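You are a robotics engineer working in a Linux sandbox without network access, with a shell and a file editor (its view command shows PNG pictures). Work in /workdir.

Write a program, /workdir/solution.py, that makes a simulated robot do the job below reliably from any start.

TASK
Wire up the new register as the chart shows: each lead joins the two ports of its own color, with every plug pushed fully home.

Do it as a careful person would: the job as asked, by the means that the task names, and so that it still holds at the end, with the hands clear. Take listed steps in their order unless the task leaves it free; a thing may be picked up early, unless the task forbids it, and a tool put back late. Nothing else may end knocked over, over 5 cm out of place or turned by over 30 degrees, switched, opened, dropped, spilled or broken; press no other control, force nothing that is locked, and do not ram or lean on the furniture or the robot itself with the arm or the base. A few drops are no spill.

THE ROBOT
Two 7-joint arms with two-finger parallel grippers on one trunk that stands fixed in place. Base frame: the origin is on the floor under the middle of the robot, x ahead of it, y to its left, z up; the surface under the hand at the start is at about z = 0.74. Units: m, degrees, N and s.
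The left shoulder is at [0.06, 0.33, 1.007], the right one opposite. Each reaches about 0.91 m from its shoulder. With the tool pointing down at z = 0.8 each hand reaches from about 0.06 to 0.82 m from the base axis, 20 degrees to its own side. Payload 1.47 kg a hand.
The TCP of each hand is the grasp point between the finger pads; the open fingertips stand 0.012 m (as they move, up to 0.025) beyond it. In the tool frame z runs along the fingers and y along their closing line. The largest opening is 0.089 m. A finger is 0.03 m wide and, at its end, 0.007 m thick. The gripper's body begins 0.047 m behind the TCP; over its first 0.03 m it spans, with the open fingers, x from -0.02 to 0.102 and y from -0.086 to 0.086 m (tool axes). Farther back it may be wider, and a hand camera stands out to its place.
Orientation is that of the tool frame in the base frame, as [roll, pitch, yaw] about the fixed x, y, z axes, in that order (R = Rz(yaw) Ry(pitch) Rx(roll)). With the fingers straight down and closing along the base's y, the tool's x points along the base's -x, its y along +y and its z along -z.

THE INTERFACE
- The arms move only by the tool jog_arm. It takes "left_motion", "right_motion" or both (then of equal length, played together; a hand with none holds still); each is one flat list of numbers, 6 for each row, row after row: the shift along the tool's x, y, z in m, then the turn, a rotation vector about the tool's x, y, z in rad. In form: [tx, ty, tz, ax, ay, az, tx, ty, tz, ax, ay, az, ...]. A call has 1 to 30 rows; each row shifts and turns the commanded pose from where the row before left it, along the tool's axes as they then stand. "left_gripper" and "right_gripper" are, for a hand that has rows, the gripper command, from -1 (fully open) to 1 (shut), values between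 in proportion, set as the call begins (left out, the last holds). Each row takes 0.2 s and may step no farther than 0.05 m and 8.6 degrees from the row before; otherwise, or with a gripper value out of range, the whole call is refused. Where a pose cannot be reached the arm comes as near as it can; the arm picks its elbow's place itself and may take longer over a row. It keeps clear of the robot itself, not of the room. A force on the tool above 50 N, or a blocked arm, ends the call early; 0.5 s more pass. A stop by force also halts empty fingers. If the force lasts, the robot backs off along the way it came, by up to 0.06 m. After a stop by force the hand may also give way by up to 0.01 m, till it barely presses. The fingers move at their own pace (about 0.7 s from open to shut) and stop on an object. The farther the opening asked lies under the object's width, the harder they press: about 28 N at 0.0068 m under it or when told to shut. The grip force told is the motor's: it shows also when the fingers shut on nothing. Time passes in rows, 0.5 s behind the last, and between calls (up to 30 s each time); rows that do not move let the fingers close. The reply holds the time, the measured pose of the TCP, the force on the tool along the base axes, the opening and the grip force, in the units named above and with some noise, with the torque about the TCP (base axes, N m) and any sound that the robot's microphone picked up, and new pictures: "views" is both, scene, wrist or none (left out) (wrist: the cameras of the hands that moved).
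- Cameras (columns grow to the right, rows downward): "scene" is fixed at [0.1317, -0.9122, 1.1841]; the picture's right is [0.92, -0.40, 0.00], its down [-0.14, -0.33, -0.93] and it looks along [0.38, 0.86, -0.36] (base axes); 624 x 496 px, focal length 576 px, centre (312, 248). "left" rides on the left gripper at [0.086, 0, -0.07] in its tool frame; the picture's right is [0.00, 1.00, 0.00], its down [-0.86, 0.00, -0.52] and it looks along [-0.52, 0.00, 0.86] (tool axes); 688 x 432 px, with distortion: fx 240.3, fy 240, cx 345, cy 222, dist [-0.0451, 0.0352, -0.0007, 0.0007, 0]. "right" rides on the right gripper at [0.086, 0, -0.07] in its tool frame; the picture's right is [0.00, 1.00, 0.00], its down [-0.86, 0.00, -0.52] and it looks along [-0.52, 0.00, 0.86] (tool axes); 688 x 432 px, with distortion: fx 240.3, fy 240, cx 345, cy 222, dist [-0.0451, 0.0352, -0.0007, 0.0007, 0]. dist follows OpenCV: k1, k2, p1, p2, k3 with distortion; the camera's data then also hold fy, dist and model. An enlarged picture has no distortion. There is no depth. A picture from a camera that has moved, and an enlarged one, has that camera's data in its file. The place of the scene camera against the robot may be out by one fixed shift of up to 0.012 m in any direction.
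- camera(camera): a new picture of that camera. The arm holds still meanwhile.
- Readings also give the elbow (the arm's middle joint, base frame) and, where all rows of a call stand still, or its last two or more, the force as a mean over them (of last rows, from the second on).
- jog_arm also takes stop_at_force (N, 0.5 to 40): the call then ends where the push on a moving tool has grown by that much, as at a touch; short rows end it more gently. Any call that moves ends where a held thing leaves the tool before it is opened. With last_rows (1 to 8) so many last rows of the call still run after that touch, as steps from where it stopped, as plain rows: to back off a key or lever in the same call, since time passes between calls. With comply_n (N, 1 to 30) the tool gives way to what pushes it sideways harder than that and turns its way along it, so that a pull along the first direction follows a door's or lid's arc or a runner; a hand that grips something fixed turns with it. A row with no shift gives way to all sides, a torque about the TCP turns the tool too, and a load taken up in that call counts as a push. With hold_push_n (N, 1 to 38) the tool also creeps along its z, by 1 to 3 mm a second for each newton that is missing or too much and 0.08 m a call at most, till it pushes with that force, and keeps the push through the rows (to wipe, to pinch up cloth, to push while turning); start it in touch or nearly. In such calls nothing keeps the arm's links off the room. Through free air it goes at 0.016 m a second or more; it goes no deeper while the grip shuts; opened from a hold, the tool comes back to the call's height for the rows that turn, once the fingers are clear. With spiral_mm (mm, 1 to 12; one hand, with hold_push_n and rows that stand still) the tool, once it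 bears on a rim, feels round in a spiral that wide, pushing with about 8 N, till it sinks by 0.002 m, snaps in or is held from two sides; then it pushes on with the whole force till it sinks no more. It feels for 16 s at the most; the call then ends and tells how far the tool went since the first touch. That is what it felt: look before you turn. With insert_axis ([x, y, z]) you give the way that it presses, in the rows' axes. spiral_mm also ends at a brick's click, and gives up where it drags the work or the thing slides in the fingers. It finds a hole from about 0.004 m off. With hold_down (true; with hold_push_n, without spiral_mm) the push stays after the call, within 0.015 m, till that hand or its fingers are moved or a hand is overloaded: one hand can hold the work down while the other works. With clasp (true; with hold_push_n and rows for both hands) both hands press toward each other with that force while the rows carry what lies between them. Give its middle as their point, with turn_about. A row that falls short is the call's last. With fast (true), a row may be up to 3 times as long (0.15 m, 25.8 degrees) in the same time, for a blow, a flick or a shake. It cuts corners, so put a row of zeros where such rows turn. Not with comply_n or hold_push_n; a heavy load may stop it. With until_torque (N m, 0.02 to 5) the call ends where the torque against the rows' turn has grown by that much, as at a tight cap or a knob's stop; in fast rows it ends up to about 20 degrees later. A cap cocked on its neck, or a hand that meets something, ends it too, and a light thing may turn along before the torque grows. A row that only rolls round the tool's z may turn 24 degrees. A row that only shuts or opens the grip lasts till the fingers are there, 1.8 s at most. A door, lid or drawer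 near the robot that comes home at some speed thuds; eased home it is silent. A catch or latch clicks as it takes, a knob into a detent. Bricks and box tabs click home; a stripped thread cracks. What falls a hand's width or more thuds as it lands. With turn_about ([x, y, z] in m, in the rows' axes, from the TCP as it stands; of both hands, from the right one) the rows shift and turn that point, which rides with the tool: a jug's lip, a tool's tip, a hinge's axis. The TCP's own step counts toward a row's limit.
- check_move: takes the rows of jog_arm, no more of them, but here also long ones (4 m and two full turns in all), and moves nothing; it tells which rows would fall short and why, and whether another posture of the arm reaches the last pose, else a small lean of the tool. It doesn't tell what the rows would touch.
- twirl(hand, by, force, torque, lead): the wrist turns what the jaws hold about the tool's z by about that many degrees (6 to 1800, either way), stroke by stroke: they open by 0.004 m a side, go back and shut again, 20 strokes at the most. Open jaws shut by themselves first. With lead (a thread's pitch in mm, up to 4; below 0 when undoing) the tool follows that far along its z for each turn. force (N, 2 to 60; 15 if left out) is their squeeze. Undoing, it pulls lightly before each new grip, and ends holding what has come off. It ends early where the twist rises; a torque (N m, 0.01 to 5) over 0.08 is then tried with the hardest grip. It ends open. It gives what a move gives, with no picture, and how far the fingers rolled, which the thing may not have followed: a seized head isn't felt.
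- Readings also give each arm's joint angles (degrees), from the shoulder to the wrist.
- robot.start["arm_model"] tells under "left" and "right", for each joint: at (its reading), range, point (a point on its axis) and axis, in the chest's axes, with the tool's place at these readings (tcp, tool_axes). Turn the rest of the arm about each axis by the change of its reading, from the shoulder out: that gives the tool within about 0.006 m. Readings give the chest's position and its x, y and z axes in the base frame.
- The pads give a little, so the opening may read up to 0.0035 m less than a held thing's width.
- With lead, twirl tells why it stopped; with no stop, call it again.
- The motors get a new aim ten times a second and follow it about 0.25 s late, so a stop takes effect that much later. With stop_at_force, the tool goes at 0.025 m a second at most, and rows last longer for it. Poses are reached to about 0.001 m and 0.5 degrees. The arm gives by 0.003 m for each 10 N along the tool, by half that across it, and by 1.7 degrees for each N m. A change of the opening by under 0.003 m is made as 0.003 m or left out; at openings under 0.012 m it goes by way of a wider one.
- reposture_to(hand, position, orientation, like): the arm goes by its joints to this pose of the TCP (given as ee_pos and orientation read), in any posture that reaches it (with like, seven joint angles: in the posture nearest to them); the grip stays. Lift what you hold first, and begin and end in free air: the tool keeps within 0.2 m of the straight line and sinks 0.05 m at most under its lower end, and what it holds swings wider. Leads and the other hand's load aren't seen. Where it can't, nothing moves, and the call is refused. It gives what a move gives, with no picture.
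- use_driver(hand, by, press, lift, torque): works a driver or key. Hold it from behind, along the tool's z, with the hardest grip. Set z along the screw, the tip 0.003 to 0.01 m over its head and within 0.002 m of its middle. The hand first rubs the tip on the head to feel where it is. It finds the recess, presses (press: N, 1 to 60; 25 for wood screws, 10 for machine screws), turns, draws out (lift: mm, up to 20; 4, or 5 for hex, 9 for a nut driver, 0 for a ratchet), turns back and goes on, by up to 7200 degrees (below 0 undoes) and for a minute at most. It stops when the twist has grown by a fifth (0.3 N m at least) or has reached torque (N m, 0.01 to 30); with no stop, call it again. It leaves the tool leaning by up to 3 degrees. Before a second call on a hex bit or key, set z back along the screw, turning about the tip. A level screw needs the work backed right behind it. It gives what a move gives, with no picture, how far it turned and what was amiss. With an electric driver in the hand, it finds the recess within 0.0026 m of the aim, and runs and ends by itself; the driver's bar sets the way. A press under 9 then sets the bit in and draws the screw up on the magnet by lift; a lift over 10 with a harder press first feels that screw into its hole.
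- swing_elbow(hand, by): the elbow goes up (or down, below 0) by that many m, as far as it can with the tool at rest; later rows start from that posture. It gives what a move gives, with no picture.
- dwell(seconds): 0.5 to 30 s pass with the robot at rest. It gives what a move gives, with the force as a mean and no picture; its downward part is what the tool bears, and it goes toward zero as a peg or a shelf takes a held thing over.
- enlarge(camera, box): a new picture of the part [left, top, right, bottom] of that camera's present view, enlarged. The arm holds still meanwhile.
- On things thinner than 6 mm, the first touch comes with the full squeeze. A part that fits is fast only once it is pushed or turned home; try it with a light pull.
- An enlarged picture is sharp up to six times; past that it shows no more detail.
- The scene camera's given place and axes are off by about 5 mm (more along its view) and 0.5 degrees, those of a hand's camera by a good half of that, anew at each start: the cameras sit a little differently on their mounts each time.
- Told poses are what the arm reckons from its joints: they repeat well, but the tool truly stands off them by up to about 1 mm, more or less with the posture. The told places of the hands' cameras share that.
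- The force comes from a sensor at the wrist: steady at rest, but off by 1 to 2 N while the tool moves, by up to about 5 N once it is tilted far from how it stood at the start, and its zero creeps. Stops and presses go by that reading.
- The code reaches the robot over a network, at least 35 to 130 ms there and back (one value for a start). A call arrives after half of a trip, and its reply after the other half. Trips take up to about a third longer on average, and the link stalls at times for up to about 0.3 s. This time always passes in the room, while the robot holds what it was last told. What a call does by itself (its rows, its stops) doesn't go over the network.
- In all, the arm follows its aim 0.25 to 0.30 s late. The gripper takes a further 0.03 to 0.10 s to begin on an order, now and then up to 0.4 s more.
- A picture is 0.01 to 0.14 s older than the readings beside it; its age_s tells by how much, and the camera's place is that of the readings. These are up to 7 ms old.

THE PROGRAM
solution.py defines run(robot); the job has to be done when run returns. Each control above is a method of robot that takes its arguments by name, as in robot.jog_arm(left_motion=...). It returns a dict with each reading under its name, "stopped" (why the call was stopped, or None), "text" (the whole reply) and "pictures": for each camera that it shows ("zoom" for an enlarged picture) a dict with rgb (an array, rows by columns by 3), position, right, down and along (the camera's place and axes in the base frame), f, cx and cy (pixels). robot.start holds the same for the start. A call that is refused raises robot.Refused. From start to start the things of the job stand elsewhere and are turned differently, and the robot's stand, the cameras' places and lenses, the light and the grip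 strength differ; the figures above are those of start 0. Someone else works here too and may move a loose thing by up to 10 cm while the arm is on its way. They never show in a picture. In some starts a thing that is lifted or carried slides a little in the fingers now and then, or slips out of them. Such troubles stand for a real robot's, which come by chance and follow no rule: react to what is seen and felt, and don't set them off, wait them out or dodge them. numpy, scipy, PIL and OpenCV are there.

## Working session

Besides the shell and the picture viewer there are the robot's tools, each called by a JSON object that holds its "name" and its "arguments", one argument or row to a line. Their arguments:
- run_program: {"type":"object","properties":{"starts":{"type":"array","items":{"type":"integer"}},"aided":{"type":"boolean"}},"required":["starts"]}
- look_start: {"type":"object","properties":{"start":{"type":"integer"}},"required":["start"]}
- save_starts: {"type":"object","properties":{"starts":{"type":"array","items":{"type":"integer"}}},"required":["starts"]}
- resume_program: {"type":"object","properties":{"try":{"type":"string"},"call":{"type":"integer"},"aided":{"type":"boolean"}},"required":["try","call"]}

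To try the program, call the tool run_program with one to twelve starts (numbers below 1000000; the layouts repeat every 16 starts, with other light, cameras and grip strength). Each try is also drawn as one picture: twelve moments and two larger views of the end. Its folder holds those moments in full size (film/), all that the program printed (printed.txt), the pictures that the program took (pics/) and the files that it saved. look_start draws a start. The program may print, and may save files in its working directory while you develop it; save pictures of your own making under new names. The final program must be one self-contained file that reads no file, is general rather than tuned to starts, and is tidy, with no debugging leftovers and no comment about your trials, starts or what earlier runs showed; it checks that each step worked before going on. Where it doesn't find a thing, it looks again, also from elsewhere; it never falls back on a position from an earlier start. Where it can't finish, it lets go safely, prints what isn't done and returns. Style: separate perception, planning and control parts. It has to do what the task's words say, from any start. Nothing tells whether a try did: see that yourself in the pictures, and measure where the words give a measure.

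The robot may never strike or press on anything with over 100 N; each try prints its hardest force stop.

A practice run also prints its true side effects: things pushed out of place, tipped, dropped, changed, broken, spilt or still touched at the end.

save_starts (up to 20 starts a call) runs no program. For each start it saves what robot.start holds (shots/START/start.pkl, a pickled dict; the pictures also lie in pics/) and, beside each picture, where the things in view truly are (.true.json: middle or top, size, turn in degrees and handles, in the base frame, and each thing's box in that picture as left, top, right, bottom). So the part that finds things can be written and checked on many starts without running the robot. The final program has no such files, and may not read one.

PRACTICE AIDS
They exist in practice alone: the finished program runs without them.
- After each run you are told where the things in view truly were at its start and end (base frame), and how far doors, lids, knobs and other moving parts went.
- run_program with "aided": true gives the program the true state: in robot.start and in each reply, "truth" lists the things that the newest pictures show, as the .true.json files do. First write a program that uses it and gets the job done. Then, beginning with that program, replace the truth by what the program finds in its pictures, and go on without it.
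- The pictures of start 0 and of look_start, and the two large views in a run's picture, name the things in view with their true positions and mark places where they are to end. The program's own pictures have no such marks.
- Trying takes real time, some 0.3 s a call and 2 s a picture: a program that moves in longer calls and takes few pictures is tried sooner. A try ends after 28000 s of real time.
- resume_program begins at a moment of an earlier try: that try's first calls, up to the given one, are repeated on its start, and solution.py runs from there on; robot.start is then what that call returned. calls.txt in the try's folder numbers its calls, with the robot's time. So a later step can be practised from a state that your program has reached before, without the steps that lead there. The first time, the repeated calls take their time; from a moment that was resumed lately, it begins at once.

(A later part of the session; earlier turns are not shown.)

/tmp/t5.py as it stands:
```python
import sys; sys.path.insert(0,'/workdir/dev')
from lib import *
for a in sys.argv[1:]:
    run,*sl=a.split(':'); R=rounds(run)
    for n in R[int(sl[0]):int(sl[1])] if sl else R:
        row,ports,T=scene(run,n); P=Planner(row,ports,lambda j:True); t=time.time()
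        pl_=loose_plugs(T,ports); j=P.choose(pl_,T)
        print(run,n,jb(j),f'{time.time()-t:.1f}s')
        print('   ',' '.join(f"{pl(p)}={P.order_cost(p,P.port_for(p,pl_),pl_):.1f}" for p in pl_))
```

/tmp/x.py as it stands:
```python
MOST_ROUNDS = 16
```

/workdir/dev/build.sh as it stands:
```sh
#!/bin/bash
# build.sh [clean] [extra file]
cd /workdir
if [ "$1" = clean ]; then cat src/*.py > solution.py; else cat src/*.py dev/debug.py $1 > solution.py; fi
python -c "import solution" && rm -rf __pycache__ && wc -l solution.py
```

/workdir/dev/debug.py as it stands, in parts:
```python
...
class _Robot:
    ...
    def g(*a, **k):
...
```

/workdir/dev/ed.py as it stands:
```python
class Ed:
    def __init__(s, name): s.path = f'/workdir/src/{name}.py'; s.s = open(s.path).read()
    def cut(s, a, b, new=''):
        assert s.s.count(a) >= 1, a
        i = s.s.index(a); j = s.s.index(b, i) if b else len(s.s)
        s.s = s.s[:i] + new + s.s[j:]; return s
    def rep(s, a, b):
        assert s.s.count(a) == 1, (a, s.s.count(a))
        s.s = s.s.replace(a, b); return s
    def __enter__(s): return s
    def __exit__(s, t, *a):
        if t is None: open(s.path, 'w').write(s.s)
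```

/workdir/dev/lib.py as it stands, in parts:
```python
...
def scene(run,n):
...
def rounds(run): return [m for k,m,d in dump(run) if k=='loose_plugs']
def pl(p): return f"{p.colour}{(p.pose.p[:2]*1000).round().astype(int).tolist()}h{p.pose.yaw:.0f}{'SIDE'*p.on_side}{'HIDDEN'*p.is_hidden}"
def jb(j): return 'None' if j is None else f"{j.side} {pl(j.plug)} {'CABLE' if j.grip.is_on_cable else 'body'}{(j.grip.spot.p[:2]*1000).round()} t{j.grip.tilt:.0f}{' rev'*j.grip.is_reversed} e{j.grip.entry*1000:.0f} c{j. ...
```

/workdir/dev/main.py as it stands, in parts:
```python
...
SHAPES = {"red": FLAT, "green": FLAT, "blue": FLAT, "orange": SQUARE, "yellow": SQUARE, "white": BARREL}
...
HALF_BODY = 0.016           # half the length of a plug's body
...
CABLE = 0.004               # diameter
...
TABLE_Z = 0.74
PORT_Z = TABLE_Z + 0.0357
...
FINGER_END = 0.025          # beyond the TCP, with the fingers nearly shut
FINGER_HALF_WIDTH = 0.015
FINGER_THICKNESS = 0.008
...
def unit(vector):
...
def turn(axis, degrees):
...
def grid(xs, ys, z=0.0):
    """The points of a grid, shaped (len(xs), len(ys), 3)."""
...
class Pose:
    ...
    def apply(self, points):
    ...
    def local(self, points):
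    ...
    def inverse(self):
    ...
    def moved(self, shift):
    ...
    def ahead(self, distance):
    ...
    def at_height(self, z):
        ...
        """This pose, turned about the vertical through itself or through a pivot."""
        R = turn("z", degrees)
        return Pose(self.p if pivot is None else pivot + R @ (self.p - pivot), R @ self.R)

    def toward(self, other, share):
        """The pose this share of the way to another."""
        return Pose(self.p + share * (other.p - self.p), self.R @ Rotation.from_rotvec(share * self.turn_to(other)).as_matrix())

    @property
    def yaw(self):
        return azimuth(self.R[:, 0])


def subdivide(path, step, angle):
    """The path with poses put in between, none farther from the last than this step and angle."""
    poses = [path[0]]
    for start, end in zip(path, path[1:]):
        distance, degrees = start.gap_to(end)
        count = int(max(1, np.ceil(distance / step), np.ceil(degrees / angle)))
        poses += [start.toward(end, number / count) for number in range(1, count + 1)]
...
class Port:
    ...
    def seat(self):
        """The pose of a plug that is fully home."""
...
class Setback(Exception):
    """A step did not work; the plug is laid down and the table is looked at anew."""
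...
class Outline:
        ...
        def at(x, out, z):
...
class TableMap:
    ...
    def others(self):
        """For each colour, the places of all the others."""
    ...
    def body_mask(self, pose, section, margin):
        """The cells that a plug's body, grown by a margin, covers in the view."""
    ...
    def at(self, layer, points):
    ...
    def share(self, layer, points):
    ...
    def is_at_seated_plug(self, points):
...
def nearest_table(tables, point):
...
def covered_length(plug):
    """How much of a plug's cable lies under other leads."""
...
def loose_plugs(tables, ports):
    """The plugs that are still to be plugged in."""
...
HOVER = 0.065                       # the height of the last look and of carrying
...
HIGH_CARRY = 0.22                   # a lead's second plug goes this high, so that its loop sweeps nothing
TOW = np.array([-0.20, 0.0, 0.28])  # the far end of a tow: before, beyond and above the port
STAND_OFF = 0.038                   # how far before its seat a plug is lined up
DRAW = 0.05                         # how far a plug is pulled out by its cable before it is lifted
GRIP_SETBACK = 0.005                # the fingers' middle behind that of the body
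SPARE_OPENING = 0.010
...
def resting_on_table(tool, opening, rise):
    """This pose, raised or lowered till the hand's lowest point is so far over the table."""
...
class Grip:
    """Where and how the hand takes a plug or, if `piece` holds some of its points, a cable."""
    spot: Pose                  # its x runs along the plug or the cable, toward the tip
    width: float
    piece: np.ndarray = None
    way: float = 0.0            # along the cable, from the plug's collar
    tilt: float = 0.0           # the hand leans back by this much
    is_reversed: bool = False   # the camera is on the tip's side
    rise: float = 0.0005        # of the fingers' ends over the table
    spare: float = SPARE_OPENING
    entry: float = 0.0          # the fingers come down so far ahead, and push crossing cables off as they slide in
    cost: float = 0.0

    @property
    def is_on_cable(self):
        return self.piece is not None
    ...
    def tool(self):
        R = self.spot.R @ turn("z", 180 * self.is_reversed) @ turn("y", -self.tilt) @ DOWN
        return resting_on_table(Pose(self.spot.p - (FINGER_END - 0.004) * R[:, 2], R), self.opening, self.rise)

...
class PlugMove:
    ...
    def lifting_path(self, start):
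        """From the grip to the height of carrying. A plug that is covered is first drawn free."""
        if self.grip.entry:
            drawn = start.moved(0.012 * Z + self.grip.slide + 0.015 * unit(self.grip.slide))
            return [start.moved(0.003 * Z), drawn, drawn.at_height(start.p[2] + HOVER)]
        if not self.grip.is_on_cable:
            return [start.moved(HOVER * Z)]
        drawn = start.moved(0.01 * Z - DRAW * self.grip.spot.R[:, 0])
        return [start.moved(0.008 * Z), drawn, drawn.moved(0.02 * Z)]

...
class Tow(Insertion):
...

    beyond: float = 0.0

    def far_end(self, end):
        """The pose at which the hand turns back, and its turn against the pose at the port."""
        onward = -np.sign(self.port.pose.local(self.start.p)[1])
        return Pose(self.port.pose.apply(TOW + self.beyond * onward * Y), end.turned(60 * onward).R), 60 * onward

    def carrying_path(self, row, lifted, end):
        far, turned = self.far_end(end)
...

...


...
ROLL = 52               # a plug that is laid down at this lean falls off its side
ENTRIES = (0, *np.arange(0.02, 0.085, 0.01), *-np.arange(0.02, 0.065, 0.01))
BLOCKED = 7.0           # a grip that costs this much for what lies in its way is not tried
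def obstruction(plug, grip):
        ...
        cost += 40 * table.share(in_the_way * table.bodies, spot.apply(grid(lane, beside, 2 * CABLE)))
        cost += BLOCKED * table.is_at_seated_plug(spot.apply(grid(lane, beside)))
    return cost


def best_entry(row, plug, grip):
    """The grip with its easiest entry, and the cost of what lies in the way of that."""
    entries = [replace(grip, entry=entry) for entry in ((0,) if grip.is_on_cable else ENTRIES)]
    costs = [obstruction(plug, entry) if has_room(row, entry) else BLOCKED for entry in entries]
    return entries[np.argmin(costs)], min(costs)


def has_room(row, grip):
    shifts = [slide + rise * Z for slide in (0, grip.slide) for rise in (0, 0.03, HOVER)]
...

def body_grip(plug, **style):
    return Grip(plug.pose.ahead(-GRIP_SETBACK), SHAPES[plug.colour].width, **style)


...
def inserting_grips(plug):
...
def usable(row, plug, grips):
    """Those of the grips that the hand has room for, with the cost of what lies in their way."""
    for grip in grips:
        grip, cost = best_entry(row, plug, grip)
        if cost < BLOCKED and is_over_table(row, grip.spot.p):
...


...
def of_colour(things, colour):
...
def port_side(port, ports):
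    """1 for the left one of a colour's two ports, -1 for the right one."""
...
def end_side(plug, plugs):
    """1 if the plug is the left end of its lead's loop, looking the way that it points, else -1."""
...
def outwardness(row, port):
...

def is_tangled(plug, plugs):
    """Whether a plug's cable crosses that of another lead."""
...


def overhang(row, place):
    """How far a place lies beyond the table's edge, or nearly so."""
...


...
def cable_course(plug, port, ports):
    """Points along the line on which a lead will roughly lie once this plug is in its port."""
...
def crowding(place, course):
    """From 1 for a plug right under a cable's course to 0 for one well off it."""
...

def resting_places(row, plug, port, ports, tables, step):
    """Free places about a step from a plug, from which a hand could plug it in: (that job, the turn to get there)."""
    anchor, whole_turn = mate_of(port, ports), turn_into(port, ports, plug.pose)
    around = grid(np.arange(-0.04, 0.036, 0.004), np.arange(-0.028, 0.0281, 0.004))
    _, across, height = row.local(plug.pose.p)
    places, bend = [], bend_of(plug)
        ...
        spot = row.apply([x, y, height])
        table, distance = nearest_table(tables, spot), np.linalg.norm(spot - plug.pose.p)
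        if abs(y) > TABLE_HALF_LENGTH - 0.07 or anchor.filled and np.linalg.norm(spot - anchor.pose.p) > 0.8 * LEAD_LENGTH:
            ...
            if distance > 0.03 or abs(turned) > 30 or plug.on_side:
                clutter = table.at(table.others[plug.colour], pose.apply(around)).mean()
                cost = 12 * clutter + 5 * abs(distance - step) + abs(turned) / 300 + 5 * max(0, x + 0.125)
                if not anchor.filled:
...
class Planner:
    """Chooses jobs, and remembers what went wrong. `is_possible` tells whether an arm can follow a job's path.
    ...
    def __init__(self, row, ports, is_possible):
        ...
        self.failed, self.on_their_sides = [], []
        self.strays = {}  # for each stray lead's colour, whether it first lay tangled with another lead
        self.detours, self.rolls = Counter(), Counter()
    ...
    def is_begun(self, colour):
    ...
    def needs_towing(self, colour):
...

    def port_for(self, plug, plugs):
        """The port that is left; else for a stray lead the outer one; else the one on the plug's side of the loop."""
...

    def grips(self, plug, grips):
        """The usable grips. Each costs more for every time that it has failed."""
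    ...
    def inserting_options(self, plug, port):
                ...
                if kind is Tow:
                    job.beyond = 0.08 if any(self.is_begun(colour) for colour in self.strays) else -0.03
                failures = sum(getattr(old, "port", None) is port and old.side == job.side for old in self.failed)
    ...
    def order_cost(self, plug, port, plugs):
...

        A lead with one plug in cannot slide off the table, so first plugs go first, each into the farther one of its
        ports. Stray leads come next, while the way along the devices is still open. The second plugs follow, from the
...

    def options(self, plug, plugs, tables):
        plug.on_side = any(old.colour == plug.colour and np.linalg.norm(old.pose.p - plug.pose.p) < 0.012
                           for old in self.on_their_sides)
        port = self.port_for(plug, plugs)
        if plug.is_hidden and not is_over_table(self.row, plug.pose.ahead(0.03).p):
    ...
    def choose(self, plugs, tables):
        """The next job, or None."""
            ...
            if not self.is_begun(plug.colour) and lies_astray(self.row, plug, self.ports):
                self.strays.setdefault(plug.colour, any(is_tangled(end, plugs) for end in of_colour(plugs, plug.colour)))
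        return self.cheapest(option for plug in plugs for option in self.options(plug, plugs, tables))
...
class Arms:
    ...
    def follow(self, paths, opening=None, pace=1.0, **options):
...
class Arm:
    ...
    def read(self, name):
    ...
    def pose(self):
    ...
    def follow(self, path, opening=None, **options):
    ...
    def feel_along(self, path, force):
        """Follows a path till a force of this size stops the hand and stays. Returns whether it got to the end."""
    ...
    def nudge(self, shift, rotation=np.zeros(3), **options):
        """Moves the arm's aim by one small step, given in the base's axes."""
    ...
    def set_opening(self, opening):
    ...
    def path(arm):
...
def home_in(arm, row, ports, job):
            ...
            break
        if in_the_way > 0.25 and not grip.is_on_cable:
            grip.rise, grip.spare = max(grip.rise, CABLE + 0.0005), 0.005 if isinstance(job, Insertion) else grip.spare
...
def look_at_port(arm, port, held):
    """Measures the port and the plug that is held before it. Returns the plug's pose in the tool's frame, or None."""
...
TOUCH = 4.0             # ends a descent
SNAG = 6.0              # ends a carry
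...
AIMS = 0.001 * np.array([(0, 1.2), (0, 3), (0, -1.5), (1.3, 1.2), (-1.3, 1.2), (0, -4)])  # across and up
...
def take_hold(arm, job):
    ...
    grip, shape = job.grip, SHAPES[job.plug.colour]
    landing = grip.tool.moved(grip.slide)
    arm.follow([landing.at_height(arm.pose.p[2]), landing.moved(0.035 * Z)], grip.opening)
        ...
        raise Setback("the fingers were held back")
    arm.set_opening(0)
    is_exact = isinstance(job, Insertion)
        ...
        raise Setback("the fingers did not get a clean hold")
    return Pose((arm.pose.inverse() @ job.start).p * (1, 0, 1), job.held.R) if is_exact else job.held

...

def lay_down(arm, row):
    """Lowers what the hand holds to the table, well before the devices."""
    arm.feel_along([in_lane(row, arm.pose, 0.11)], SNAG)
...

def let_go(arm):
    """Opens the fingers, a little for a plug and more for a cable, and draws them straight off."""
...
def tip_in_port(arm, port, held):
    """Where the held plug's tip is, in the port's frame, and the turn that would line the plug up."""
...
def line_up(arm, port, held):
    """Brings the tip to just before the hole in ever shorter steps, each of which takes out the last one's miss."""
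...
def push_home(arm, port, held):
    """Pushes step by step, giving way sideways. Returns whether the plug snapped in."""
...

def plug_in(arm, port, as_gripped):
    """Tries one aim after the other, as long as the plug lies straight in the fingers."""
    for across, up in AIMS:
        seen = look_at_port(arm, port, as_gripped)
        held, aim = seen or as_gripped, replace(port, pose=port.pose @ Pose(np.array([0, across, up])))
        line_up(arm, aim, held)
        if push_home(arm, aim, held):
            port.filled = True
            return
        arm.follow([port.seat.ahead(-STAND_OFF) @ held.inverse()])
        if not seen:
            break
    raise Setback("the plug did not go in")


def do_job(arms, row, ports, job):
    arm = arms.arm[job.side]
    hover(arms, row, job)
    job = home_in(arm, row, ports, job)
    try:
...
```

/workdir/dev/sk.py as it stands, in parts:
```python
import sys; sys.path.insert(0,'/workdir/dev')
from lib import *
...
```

View /tmp/a.png

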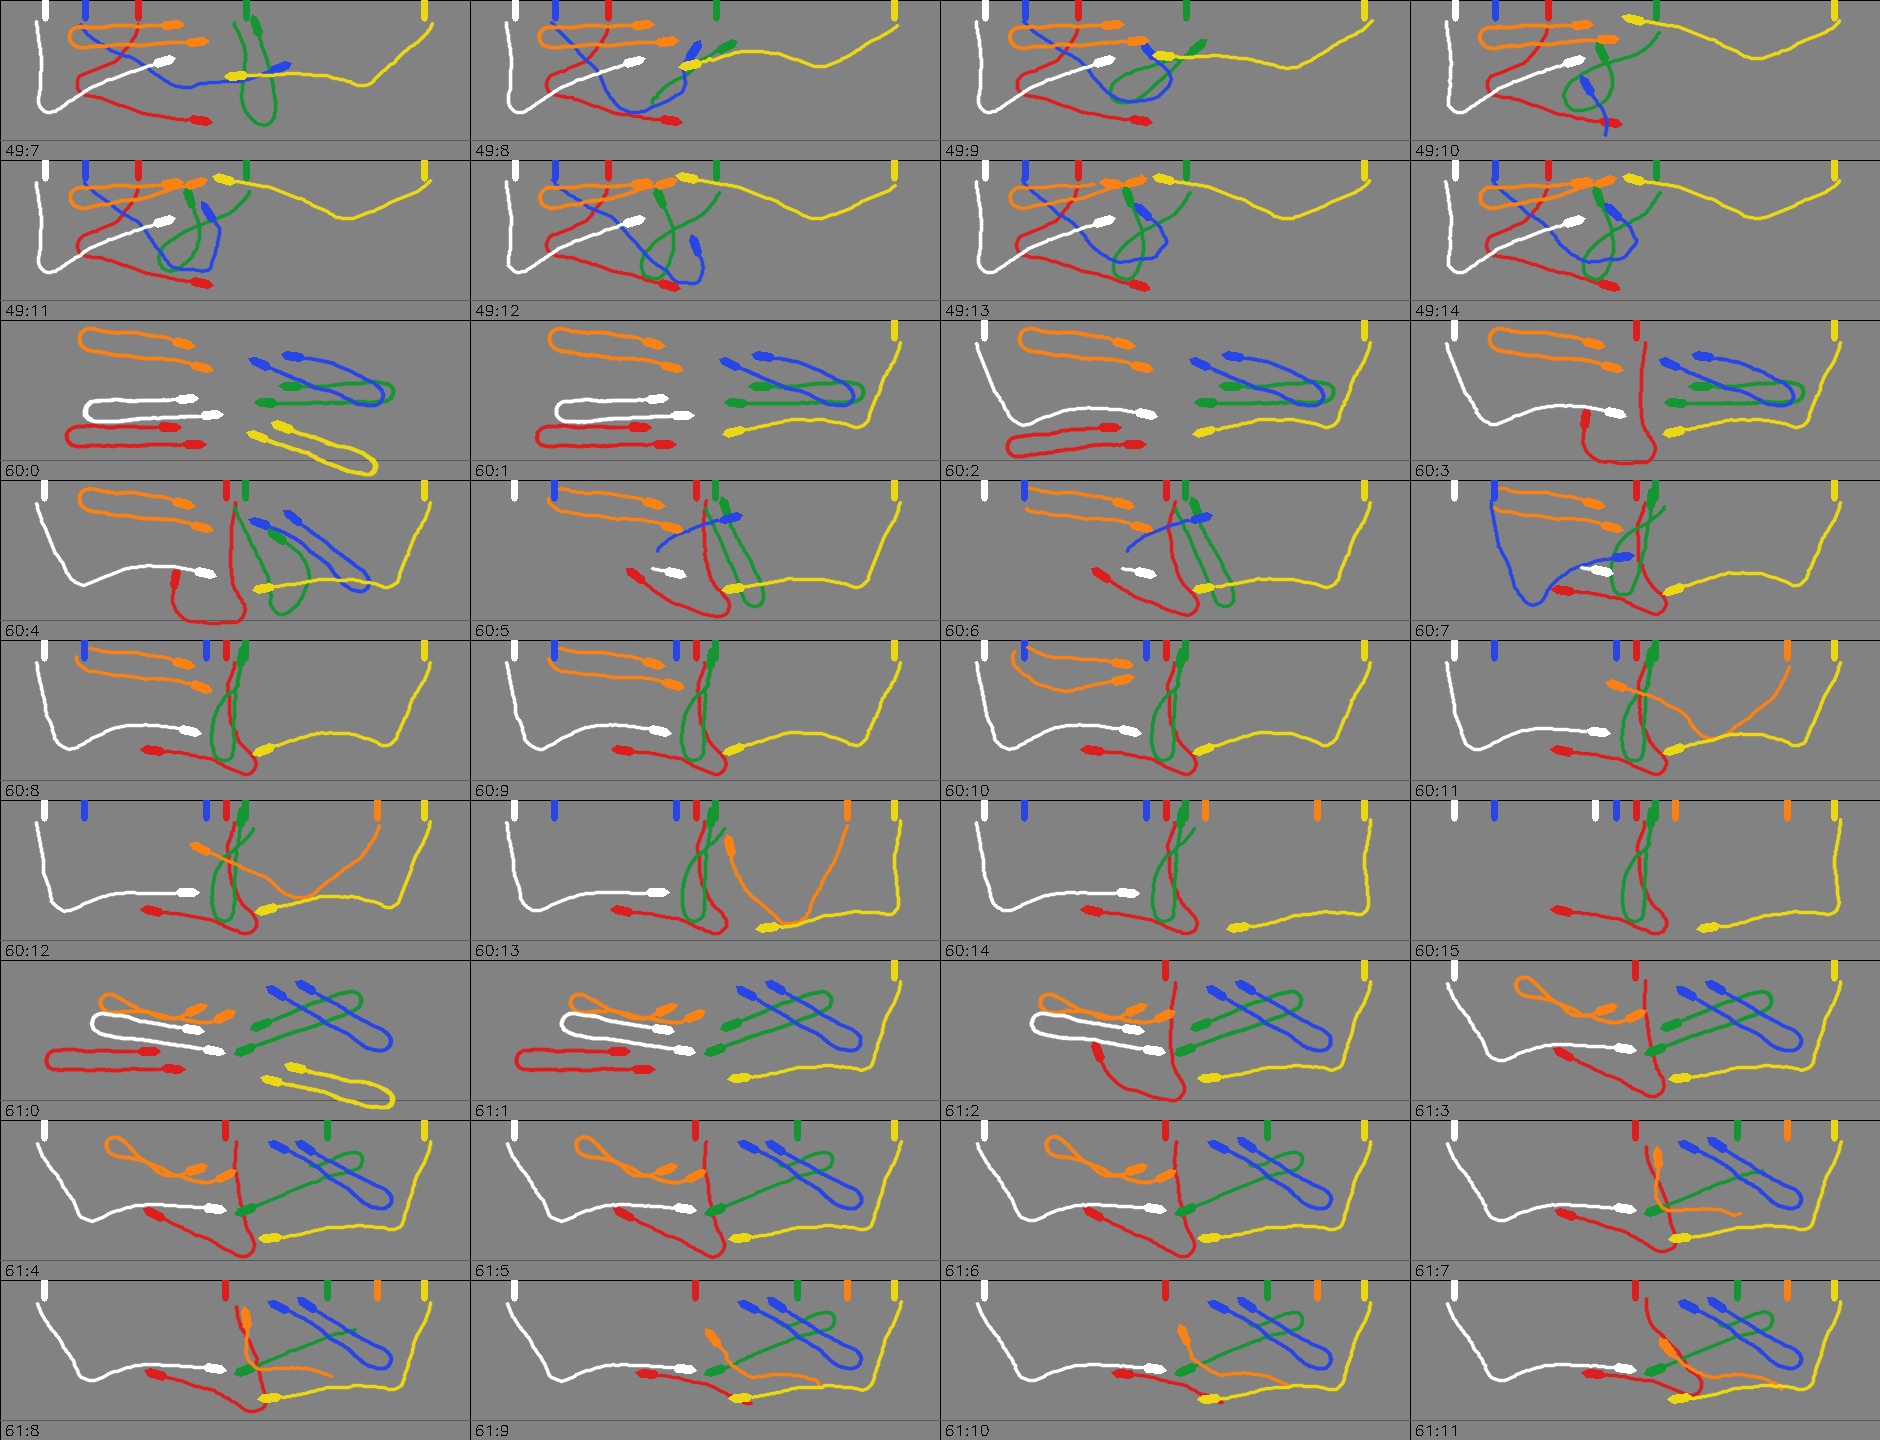

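```bash
cd /workdir && cat > /tmp/e2.py <<'E'
import sys; sys.path.insert(0,'/workdir/dev')
from ed import Ed
with Ed('40_plan') as e:
    e.rep('''    is_reversed: bool = False ''','''    lean: float = 0.0           # and to its right by this much
    is_reversed: bool = False ''')
    e.rep('''R = self.spot.R @ turn("z", 180 * self.is_reversed)''','''R = self.spot.R @ turn("x", self.lean) @ turn("z", 180 * self.is_reversed)''')
    e.rep('''    @property
    def held(self):
        """What is carried, in the tool's frame."""
        return self.grip.tool.inverse() @ self.start
''','''    @property
    def gripped(self):
        """The plug's pose once the fingers are shut: if they lean, they tip it onto an edge."""
        lean = turn("x", self.grip.lean)
        return self.start @ Pose(abs(lean[2, 1]) * self.grip.width / 2 * Z, lean)

    @property
    def held(self):
        """What is carried, in the tool's frame."""
        return self.grip.tool.inverse() @ self.gripped
''')
    e.rep("self.grip.slide + 0.015 * unit(self.grip.slide)","self.grip.slide + 0.025 * unit(self.grip.slide)")
    e.rep('''        cost += BLOCKED * table.is_at_seated_plug(spot.apply(grid(lane, beside)))
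    return cost
''','''        cost += BLOCKED * table.is_at_seated_plug(spot.apply(grid(lane, beside)))
    elif not grip.is_on_cable:
        cost += 1.0 * may_scoop(plug)
    return cost


def may_scoop(plug):
    """Whether another lead may pass over a plug's front end, and be lifted with it."""
    nose = np.arange(HALF_BODY - 0.006, HALF_BODY + SHAPES[plug.colour].tip + 0.003, 0.002)
    above = np.array([grid(nose, (-0.005, 0, 0.005), z) for z in np.linspace(0.008, PORT_Z - TABLE_Z, 5)])
    return plug.table.share(plug.table.others[plug.colour], plug.pose.at_height(TABLE_Z).apply(above)) > 0.02
''')
    e.rep('''def body_grip(plug, **style):''','''def leaning_grips(row, plug, grips):
    """The grips; those for which the devices leave the hand no room lean away from them."""
    away = LEAN * np.sign(plug.pose.R[:, 1] @ row.R[:, 0])
    return [grip if grip.is_on_cable or has_room(row.ahead(-0.003), grip) else replace(grip, lean=away, cost=grip.cost + 0.5)
            for grip in grips]


def body_grip(plug, **style):''')
    e.rep('''    for grip in grips:
        grip, cost = best_entry''','''    for grip in leaning_grips(row, plug, grips):
        grip, cost = best_entry''')
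    e.rep('ENTRIES = (','LEAN = 13\nENTRIES = (')
    e.rep('''    beyond: float = 0.0

''','''    reach: np.ndarray = None

''')
    e.rep("self.port.pose.apply(TOW + self.beyond * onward * Y)","self.port.pose.apply(self.reach * (1, onward, 1))")
    e.cut("TOW = np.array","STAND_OFF =","""FIRST_TOW = np.array([-0.20, -0.03, 0.28])  # the far end of a tow: before, beyond and above the port
SECOND_TOW = np.array([-0.32, 0.03, 0.28])
""")
    e.rep("job.beyond = 0.08 if any(self.is_begun(colour) for colour in self.strays) else -0.03","job.reach = SECOND_TOW if any(map(self.is_begun, self.strays)) else FIRST_TOW")
    e.cut('''    def port_for(self, plug, plugs):''','''    def grips(self''','''    def port_for(self, plug):
        """The outer one of a lead's ports comes first, so that the middle of the table stays open."""
        free = [port for port in of_colour(self.ports, plug.colour) if not port.filled]
        return max(free, key=lambda port: outwardness(self.row, port))

''')
    e.rep("port = self.port_for(plug, plugs)","port = self.port_for(plug)")
    e.cut('''        A lead with one plug in cannot''','''    def options(''','''        A lead with one plug in cannot slide off the table, so first plugs go first. Stray leads come next, the one
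        farther from the robot first, while the way along the devices is still open. The second plugs follow, from the
        back to the front.
        """
        cost = 0.4 * self.detours[plug.colour]
        if not self.is_begun(plug.colour):
            cost += 1.5 * (end_side(plug, plugs) != port_side(port, self.ports))
        if plug.colour in self.strays:
            return cost + (14 - 4 * (self.strays[plug.colour] == max(self.strays.values())) if self.needs_towing(plug.colour) else 6)
        course, depth = cable_course(plug, port, self.ports), -self.row.local(plug.pose.p)[0]
        cost += 2 * sum(crowding(other.pose.p, course) for other in plugs
                        if other.colour != plug.colour and other.colour not in self.strays)
        cost += min(100 * covered_length(plug), 1)
        return cost + (20 + 8 * depth if self.is_begun(plug.colour) else -3 * depth)

''')
    e.rep("self.strays.setdefault(plug.colour, any(is_tangled(end, plugs) for end in of_colour(plugs, plug.colour)))","self.strays.setdefault(plug.colour, abs(plug.pose.p[1]))")
    e.rep("whether it first lay tangled with another lead","how far to the side of the robot it first lay")
    e.cut('def is_tangled(','def overhang(')
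    e.rep('''def resting_places(''','''def clutter_at(tables, colour, pose):
    """How much of the room for a plug at this pose, and for the fingers round it, other leads take up."""
    table = nearest_table(tables, pose.p)
    around = grid(np.arange(-0.04, 0.036, 0.004), np.arange(-0.028, 0.0281, 0.004), CABLE)
    return table.at(table.others[colour], Pose(pose.at_height(TABLE_Z).p, turn("z", pose.yaw)).apply(around)).mean()


def shift_to_free_place(row, tables, colour, pose):
    """The level shift that takes a held plug to a near place where it can be laid down."""
    _, y, z = row.local(pose.p)
    places = row.apply(grid(np.arange(-0.22, -0.089, 0.02), y + np.arange(-0.08, 0.081, 0.02), z)).reshape(-1, 3)
    return min(places - pose.p, key=lambda shift: 12 * clutter_at(tables, colour, pose.moved(shift)) + 4 * np.linalg.norm(shift))


def resting_places(''')
    e.rep('''    around = grid(np.arange(-0.04, 0.036, 0.004), np.arange(-0.028, 0.0281, 0.004))
''','')
    e.rep("table, distance = nearest_table(tables, spot), np.linalg.norm(spot - plug.pose.p)","distance = np.linalg.norm(spot - plug.pose.p)")
    e.rep('''                clutter = table.at(table.others[plug.colour], pose.apply(around)).mean()
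                cost = 12 * clutter +''','''                cost = 12 * clutter_at(tables, plug.colour, pose) +''')
    e.rep('''def best_entry(''','''def is_hemmed_in(plug, grip):
    """Whether another lead shows where the fingers end up."""
    span = grip.opening / 2 + FINGER_THICKNESS
    area = grid(np.arange(-FINGER_HALF_WIDTH, FINGER_HALF_WIDTH + 0.004, 0.002), np.linspace(-span, span, 29), CABLE / 2)
    table = plug.table
    beside = np.where(table.body_mask(plug.pose, plug.section, 0.002), 0, table.clutter)
    return table.share(beside, grip.spot.at_height(TABLE_Z).apply(area[:, np.abs(area[0, :, 1]) > grip.width / 2 + 0.002])) > 0.04


def best_entry(''')
with Ed('50_control') as e:
    e.rep("if in_the_way > 0.25 and not grip.is_on_cable:","if not grip.is_on_cable and is_hemmed_in(job.plug, grip):")
    e.cut('''    landing = grip.tool.moved(grip.slide)''','''    arm.set_opening(0)''','''    over_cables = replace(grip, rise=max(grip.rise, CABLE + 0.0005)).tool
    landing = over_cables.moved(grip.slide)
    arm.follow([landing.at_height(arm.pose.p[2]), landing.moved(0.035 * Z)], grip.opening)
    if grip.entry and not (arm.feel_along([landing], TOUCH) and arm.feel_along([over_cables], SNAG)):
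        raise Setback("the fingers were held back")
    if not arm.feel_along([grip.tool], TOUCH) and not grip.is_on_cable:
        arm.nudge(0.0005 * Z)
    if arm.pose.p[2] - replace(grip, rise=0).tool.p[2] > (0.002 if grip.is_on_cable else max(grip.rise, CABLE) + 0.002):
        raise Setback("a finger came down on something")
''')
    e.rep("Pose((arm.pose.inverse() @ job.start).p * (1, 0, 1), job.held.R)","Pose((arm.pose.inverse() @ job.gripped).p * (1, 0, 1), job.held.R)")
    e.cut('def lay_down(arm, row):','def let_go','''def lay_down(arm, shift):
    """Moves what the hand holds aside by this shift and lowers it to the table."""
    arm.feel_along([arm.pose.at_height(max(arm.pose.p[2], TABLE_Z + FINGER_END + HOVER)).moved(shift)], SNAG)
    arm.feel_along([resting_on_table(arm.pose, arm.width + SPARE_OPENING, 0.005)], TOUCH)


''')
    e.rep("            lay_down(arm, row)\n","            lay_down(arm, shift_to_free_place(row, tables, job.plug.colour, arm.pose @ held))\n")
    e.rep("def do_job(arms, row, ports, job):","def do_job(arms, row, ports, tables, job):")
    e.rep("do_job(arms, row, ports, job)\n                planner","do_job(arms, row, ports, tables, job)\n                planner")
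    e.cut('def plug_in(arm, port, as_gripped):','def do_job','''def plug_in(arm, port, as_gripped):
    """Tries one aim after the other, as long as the plug lies straight in the fingers and stands out of them."""
    for across, up in AIMS:
        seen = look_at_port(arm, port, as_gripped)
        held, aim = seen or as_gripped, replace(port, pose=port.pose @ Pose(np.array([0, across, up])))
        if as_gripped.local(held.p)[0] < -GRIP_SETBACK:
            break
        line_up(arm, aim, held)
        if push_home(arm, aim, held):
            port.filled = True
            return
        has_turned = tip_in_port(arm, aim, held)[0][0] > SHAPES[port.colour].tip + 0.001
        arm.follow([port.seat.ahead(-STAND_OFF) @ held.inverse()])
        if has_turned or not seen:
            break
    raise Setback("the plug did not go in")


''')
E
python /tmp/e2.py && grep -h "push_home: False" runs/0{26,27,29,30}*/log.txt | wc -l; python - <<'E'
import re,glob
for r in sorted(glob.glob('/workdir/runs/02[679]*')+glob.glob('/workdir/runs/030*')):
    for b in open(r+'/log.txt').read().split('choose_job:')[1:]:
        P=re.findall(r'push_home: (\w)\w+ (\w+) tip \[(-?[\d.]+)',b); M=re.findall(r'measure_held_plug: (?:\[(-?[\d.]+)|(None))',b); t=re.findall(r'held_truth: .*?\], (\d+)',b)
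        if len(P)>1: print(r[-11:],P[0][1][0],t,' '.join(f'{m[0] or "N"}:{p[0]}{float(p[2]):.0f}' for p,m in zip(P,M)))
E
```

```text
160
026_start13 b [] -2.3:F2 0.4:F3 -0.2:F2 0.0:F3 -0.5:F3
027_start17 b [] 9.5:F22 1.2:F14 -2.0:F15 N:F15
027_start19 w [] -2.7:F-2 -0.2:T9
027_start20 y [] 3.5:F4 -0.4:F4 -0.8:T20
027_start20 o [] 4.7:F5 -0.2:F5 -0.9:F22 -8.2:F6 -3.7:F3 0.4:F11
027_start24 g [] -1.9:F1 -0.1:F1 -0.3:F1 0.1:T10
027_start24 b [] -1.4:F1 -0.5:F0 -0.4:F0 -0.1:F0 0.5:F0 -0.2:F0
027_start24 b [] -0.4:F1 0.1:F1 -0.8:F1 0.2:F1 0.2:F1 0.2:F1
027_start24 b [] -1.5:F1 -0.5:F0 -0.5:F0 0.7:F0 0.4:F1 0.0:F2
027_start24 b [] 1.6:F4 -3.8:F1 1.0:F1 -0.4:F1 0.2:F1 -0.5:F0
027_start24 b [] 2.8:F5 -3.8:F2 0.4:F2 -1.5:T9
027_start24 o [] 7.2:F12 8.4:F18 9.0:F18 8.7:F19 8.6:F19 6.6:F19
027_start25 g [] -0.0:F-3 -0.1:T9
027_start25 y [] 0.9:F-2 -0.3:F-2 -0.1:F-2 0.6:F-2 -1.3:F1 0.9:F1
027_start25 b [] 2.6:F4 -0.3:T12
027_start25 o [] 7.0:F6 0.1:F6 -0.3:F6 0.5:F6 -0.2:F6 -0.3:F23
027_start25 o [] 8.4:F26 -6.0:F19 0.9:F17 -7.9:F13 -0.1:F13 1.2:F11
027_start27 o [] 7.0:F6 -0.7:F6 -0.0:F23 -0.2:F16 6.1:F18 8.8:F20
027_start27 o [] 4.5:F21 -0.1:F21 4.9:F19 8.6:F19 N:F19
029_start34 b ['67'] 0.9:F4 N:F3
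029_start34 b ['102'] -5.1:F4 -4.8:F4 -4.7:F4 -4.6:F5 -4.5:F5 -5.1:F4
029_start37 b ['90'] 0.9:F13 -9.1:F-2 -6.9:F6 -8.3:F4 8.6:F15 -9.5:F3
029_start38 y [] 3.6:F2 4.5:F3 4.4:F2 4.2:F3 4.5:F3 4.1:F22
029_start38 y [] 0.3:F3 0.5:F2 0.7:T15
029_start39 o ['78'] 3.4:F22 -8.0:F10 7.0:F20 -8.4:F10 8.2:F19 -7.6:F7
029_start47 b ['95'] 4.2:F2 4.1:F4 4.6:T12
030_start49 b ['90'] -8.4:F1 -9.2:F1 -8.4:F2 -9.1:F1 -8.6:F5 7.5:F15
030_start49 b ['72'] 1.0:F14 0.9:F14 0.9:F13 1.3:F13 1.4:F13 1.3:F12
030_start49 b ['76'] -0.1:F12 -6.8:F6 -5.7:F6 -6.7:F6 -6.2:F6 -6.2:F4
030_start53 b ['71'] 0.1:F14 1.5:F14 1.7:F13 1.1:F14 1.9:F14 -0.6:F13
030_start53 y [] 3.5:F4 3.0:F3 3.6:T18
030_start56 o ['75'] -0.6:F18 -6.9:F12 -6.3:F12 -5.6:F12 -6.9:F9 -5.8:F9
030_start57 o ['79'] 4.2:F21 -7.0:F10 -8.2:F8 -7.6:F9 N:F16
030_start59 b ['88'] -7.2:F-2 -6.8:T6
030_start60 o ['82'] -0.0:F18 8.8:F19 -10.3:F8 -9.5:F8 2.5:F14 -9.9:F0
```

```bash
cd /workdir && python - <<'E'
import sys; sys.path.insert(0,'/workdir/dev')
from ed import Ed
with Ed('50_control') as e: e.rep("[0] < -GRIP_SETBACK:","[0] < -1.5 * GRIP_SETBACK:")
E
sed -i 's/P.port_for(p,pl_)/P.port_for(p)/' /tmp/t5.py; cp /tmp/t5.py dev/replay.py; echo "MOST_ROUNDS = 1" > /tmp/x.py && dev/build.sh /tmp/x.py
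```

```text
1949 solution.py
```

{"name": "run_program", "arguments": {
  "starts": [1,13],
  "aided": true
}}

```text
start 1: the program ran to its end; ended at 12 s after 9 calls; force stops 0; side effects: none; picture: runs/031_start1/film.png
truly, at the start (base frame, m): white lead middle [0.457, 0.227, 0.743]; white plug middle [0.429, 0.061, 0.746], turned 177.0 degrees; white plug middle [0.471, 0.112, 0.746], turned 177.0 degrees; blue lead middle [0.455, -0.395, 0.743]; blue plug middle [0.541, -0.253, 0.745], turned -37.0 degrees; blue plug middle [0.542, -0.316, 0.745], turned -38.0 degrees; red lead middle [0.363, 0.145, 0.743]; red plug middle [0.334, -0.021, 0.745], turned 176.0 degrees; red plug middle [0.377, 0.03, 0.745], turned 176.0 degrees; green lead middle [0.538, -0.255, 0.745]; green plug middle [0.478, -0.102, 0.745], turned 21.0 degrees; green plug middle [0.534, -0.138, 0.745], turned 21.0 degrees; orange lead middle [0.52, 0.154, 0.743]; orange plug middle [0.509, -0.016, 0.747], turned -178.0 degrees; orange plug middle [0.546, 0.039, 0.747], turned -178.0 degrees; yellow lead middle [0.373, -0.365, 0.744]
truly, at the end (base frame, m): white lead middle [0.457, 0.227, 0.743]; white plug middle [0.429, 0.061, 0.746], turned 177.0 degrees; white plug middle [0.471, 0.112, 0.746], turned 177.0 degrees; blue lead middle [0.455, -0.395, 0.743]; blue plug middle [0.541, -0.253, 0.745], turned -37.0 degrees; blue plug middle [0.542, -0.316, 0.745], turned -38.0 degrees; red lead middle [0.363, 0.145, 0.743]; red plug middle [0.334, -0.021, 0.745], turned 176.0 degrees; red plug middle [0.377, 0.03, 0.745], turned 176.0 degrees; green lead middle [0.538, -0.255, 0.745]; green plug middle [0.478, -0.102, 0.745], turned 21.0 degrees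; green plug middle [0.534, -0.138, 0.745], turned 21.0 degrees; orange lead middle [0.52, 0.154, 0.743]; orange plug middle [0.509, -0.016, 0.747], turned -178.0 degrees; orange plug middle [0.546, 0.039, 0.747], turned -178.0 degrees; yellow lead middle [0.373, -0.365, 0.744]
^^^^^^^^^^^^^^^^^^^^^^^^^^^^^^^^^^^^^^^
  File "solution.py", line 1048, in with_hands
    poses, jobs = job.key_poses(), []
                  ~~~~~~~~~~~~~^^
  File "solution.py", line 1020, in key_poses
    far, turned = self.far_end(self.end_pose(self.held))
                  ~~~~~~~~~~~~^^^^^^^^^^^^^^^^^^^^^^^^^^
  File "solution.py", line 1011, in far_end
    return Pose(self.port.pose.apply(self.reach * (1, onward, 1)), end.turned(60 * onward).R), 60 * onward
                                     ~~~~~~~~~~~^~~~~~~~~~~~~~~~
TypeError: can't multiply sequence by non-int of type 'NoneType'

clock 11.9 calls 9

start 13: the program ran to its end; ended at 12 s after 9 calls; force stops 0; side effects: none; picture: runs/031_start13/film.png
truly, at the start (base frame, m): white lead middle [0.395, 0.21, 0.743]; white plug middle [0.351, 0.047, 0.746], turned 171.0 degrees; white plug middle [0.398, 0.094, 0.746], turned 171.0 degrees; blue lead middle [0.41, -0.247, 0.744]; blue plug middle [0.477, -0.094, 0.746], turned -31.0 degrees; blue plug middle [0.489, -0.159, 0.746], turned -30.0 degrees; red lead middle [0.327, 0.306, 0.743]; red plug middle [0.31, 0.138, 0.745], turned 180.0 degrees; red plug middle [0.349, 0.192, 0.745], turned 180.0 degrees; green lead middle [0.426, -0.174, 0.743]; green plug middle [0.351, -0.024, 0.745], turned 21.0 degrees; green plug middle [0.407, -0.059, 0.745], turned 22.0 degrees; orange lead middle [0.437, 0.188, 0.743]; orange plug middle [0.429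, 0.02, 0.747], turned -156.0 degrees; orange plug middle [0.443, 0.085, 0.747], turned -156.0 degrees; yellow lead middle [0.262, -0.241, 0.743]
truly, at the end (base frame, m): white lead middle [0.395, 0.21, 0.743]; white plug middle [0.351, 0.047, 0.746], turned 171.0 degrees; white plug middle [0.398, 0.094, 0.746], turned 171.0 degrees; blue lead middle [0.41, -0.247, 0.744]; blue plug middle [0.477, -0.094, 0.746], turned -31.0 degrees; blue plug middle [0.489, -0.159, 0.746], turned -30.0 degrees; red lead middle [0.327, 0.306, 0.743]; red plug middle [0.31, 0.138, 0.745], turned 180.0 degrees; red plug middle [0.349, 0.192, 0.745], turned 180.0 degrees; green lead middle [0.426, -0.174, 0.743]; green plug middle [0.351, -0.024, 0.745], turned 21.0 degrees; green plug middle [0.407, -0.059, 0.745], turned 22.0 degrees; orange lead middle [0.437, 0.188, 0.743]; orange plug middle [0.429, 0.02, 0.747], turned -156.0 degrees; orange plug middle [0.443, 0.085, 0.747], turned -156.0 degrees; yellow lead middle [0.262, -0.241, 0.743]
^^^^^^^^^^^^^^^^^^^^^^^^^^^^^^^^^^^^^^^
  File "solution.py", line 1048, in with_hands
    poses, jobs = job.key_poses(), []
                  ~~~~~~~~~~~~~^^
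  File "solution.py", line 1020, in key_poses
    far, turned = self.far_end(self.end_pose(self.held))
                  ~~~~~~~~~~~~^^^^^^^^^^^^^^^^^^^^^^^^^^
  File "solution.py", line 1011, in far_end
    return Pose(self.port.pose.apply(self.reach * (1, onward, 1)), end.turned(60 * onward).R), 60 * onward
                                     ~~~~~~~~~~~^~~~~~~~~~~~~~~~
TypeError: can't multiply sequence by non-int of type 'NoneType'

clock 11.8 calls 9
```

```bash
cd /workdir && python - <<'E'
import sys; sys.path.insert(0,'/workdir/dev')
from lib import *
for run in ('031_start1','031_start13'):
    row,ports,T=scene(run,rounds(run)[0]); P=Planner(row,ports,lambda j:True)
    ps=loose_plugs(T,ports); t=time.time(); print(jb(P.choose(ps,T)),time.time()-t)
    for p in ps: print(pl(p),may_scoop(p),[(g.tilt,int(g.lean),round(g.entry*1000),round(float(g.cost),2),bool(is_hemmed_in(p,g))) for g in P.grips(p,inserting_grips(p))][:1], shift_to_free_place(row,T,p.colour,p.pose).round(3))
E
```

```text
Traceback (most recent call last):
  File "<stdin>", line 5, in <module>
  File "/workdir/dev/main.py", line 1424, in choose
    return self.cheapest(option for plug in plugs for option in self.options(plug, plugs, tables))
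           ~~~~~~~~~~~~~^^^^^^^^^^^^^^^^^^^^^^^^^^^^^^^^^^^^^^^^^^^^^^^^^^^^^^^^^^^^^^^^^^^^^^^^^^
  File "/workdir/dev/main.py", line 1406, in cheapest
    heap = sorted((cost, next(numbers), jobs) for cost, jobs in options)
  File "/workdir/dev/main.py", line 1406, in <genexpr>
    heap = sorted((cost, next(numbers), jobs) for cost, jobs in options)
                                                                ^^^^^^^
  File "/workdir/dev/main.py", line 1424, in <genexpr>
    return self.cheapest(option for plug in plugs for option in self.options(plug, plugs, tables))
                                                                ~~~~~~~~~~~~^^^^^^^^^^^^^^^^^^^^^
  File "/workdir/dev/main.py", line 1399, in options
    options = [*self.moving_options(plug, port, tables), *self.inserting_options(plug, port)]
              ^^^^^^^^^^^^^^^^^^^^^^^^^^^^^^^^^^^^^^^^^^^^^^^^^^^^^^^^^^^^^^^^^^^^^^^^^^^^^^^
  File "/workdir/dev/main.py", line 1342, in inserting_options
    for job in with_hands(self.row, insertion(plug, grip, port, self.ports, kind)):
               ~~~~~~~~~~^^^^^^^^^^^^^^^^^^^^^^^^^^^^^^^^^^^^^^^^^^^^^^^^^^^^^^^^^
  File "/workdir/dev/main.py", line 1048, in with_hands
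    poses, jobs = job.key_poses(), []
                  ~~~~~~~~~~~~~^^
  File "/workdir/dev/main.py", line 1020, in key_poses
    far, turned = self.far_end(self.end_pose(self.held))
                  ~~~~~~~~~~~~^^^^^^^^^^^^^^^^^^^^^^^^^^
  File "/workdir/dev/main.py", line 1011, in far_end
    return Pose(self.port.pose.apply(self.reach * (1, onward, 1)), end.turned(60 * onward).R), 60 * onward
                                     ~~~~~~~~~~~^~~~~~~~~~~~~~~~
TypeError: can't multiply sequence by non-int of type 'NoneType'
```

```bash
cd /workdir && python - <<'E'
import sys; sys.path.insert(0,'/workdir/dev')
from ed import Ed
with Ed('40_plan') as e:
    e.cut("                if kind is Tow:","                failures = sum(")
    e.rep("        kind = Tow if self.needs_towing(plug.colour) else Insertion\n","""        reach = SECOND_TOW if any(map(self.is_begun, self.strays)) else FIRST_TOW
        kind = functools.partial(Tow, reach=reach) if self.needs_towing(plug.colour) else Insertion
""")
E
python - <<'E'
import sys; sys.path.insert(0,'/workdir/dev')
from lib import *
for run in ('031_start1','031_start13'):
    row,ports,T=scene(run,rounds(run)[0]); P=Planner(row,ports,lambda j:True)
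    ps=loose_plugs(T,ports); t=time.time(); print(jb(P.choose(ps,T)),time.time()-t)
    for p in ps: print(pl(p),may_scoop(p),[(g.tilt,int(g.lean),round(g.entry*1000),round(float(g.cost),2),bool(is_hemmed_in(p,g))) for g in P.grips(p,inserting_grips(p))][:1], shift_to_free_place(row,T,p.colour,p.pose).round(3))
E
echo "MOST_ROUNDS = 18" > /tmp/x.py && dev/build.sh /tmp/x.py
```

```text
left white[472, 112]h-93 body[472. 117.] t5 e0 c0.00 -> Insertion [585. 324.]h-0 turns 87 93 cost 0.46 1.3330566883087158
red[377, 30]h-95 True [(5, 0, -20, 0.64, False)] [0.003 0.02  0.   ]
red[334, -21]h-96 True [(5, 0, -20, 0.64, False)] [ 0.046 -0.02   0.   ]
green[533, -139]h109 False [(5, -13, 0, 0.5, False)] [-0.033  0.     0.   ]
green[478, -102]h109 False [(5, 0, 0, 0.0, False)] [ 0.003 -0.     0.   ]
blue[541, -253]h53 True [(5, -13, -20, 1.49, False)] [-0.081 -0.04   0.   ]
blue[542, -316]h52 False [(5, -13, 0, 0.72, True)] [-0.041 -0.06   0.   ]
orange[546, 41]h-87 False [(5, 13, 0, 0.5, False)] [-0.046  0.     0.   ]
orange[509, -14]h-87 True [(5, 0, -20, 0.64, False)] [-0.009  0.02   0.   ]
yellow[388, -252]h94 True [(5, 0, -20, 0.64, False)] [-0.008 -0.02   0.   ]
yellow[346, -198]h93 True [(5, 0, -20, 0.64, False)] [0.035 0.02  0.   ]
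white[429, 61]h-94 False [(5, 0, 0, 0.0, False)] [-0.009  0.     0.   ]
white[472, 112]h-93 False [(5, 0, 0, 0.0, False)] [-0.011  0.     0.   ]
right yellow[311, -135]h76 body[ 310. -140.] t5 e-20 c0.64 -> Insertion [ 536. -421.]h0 turns -104 -76 cost 0.30 1.0999116897583008
red[348, 191]h-91 True [(5, 0, -20, 0.64, False)] [-0.019  0.02   0.   ]
red[309, 137]h-92 True [(5, 0, -20, 0.64, False)] [0.02 0.08 0.  ]
green[407, -58]h111 False [(5, 0, 0, 0.0, False)] [0.003 0.    0.   ]
green[351, -22]h111 False [(5, 0, 0, 0.0, False)] [-0.001 -0.     0.   ]
blue[489, -157]h60 False [(5, -13, 0, 0.5, False)] [-0.119 -0.061  0.   ]
blue[477, -92]h60 False [(5, 0, 0, 0.0, False)] [-0.127 -0.061  0.   ]
orange[442, 85]h-67 True [(5, 0, 50, 0.65, True)] [0.007 0.    0.   ]
orange[428, 19]h-68 True [(5, 0, -20, 0.64, False)] [ 0.002 -0.02   0.   ]
yellow[311, -135]h76 True [(5, 0, -20, 0.64, False)] [ 0.019 -0.02   0.   ]
yellow[283, -86]h75 True [(5, 0, -20, 0.64, False)] [ 0.068 -0.06   0.   ]
white[397, 92]h-98 False [(5, 0, 60, 0.72, True)] [-0.028 -0.     0.   ]
white[350, 45]h-100 False [(5, 0, 0, 0.0, False)] [-0.001 -0.     0.   ]
1948 solution.py
```

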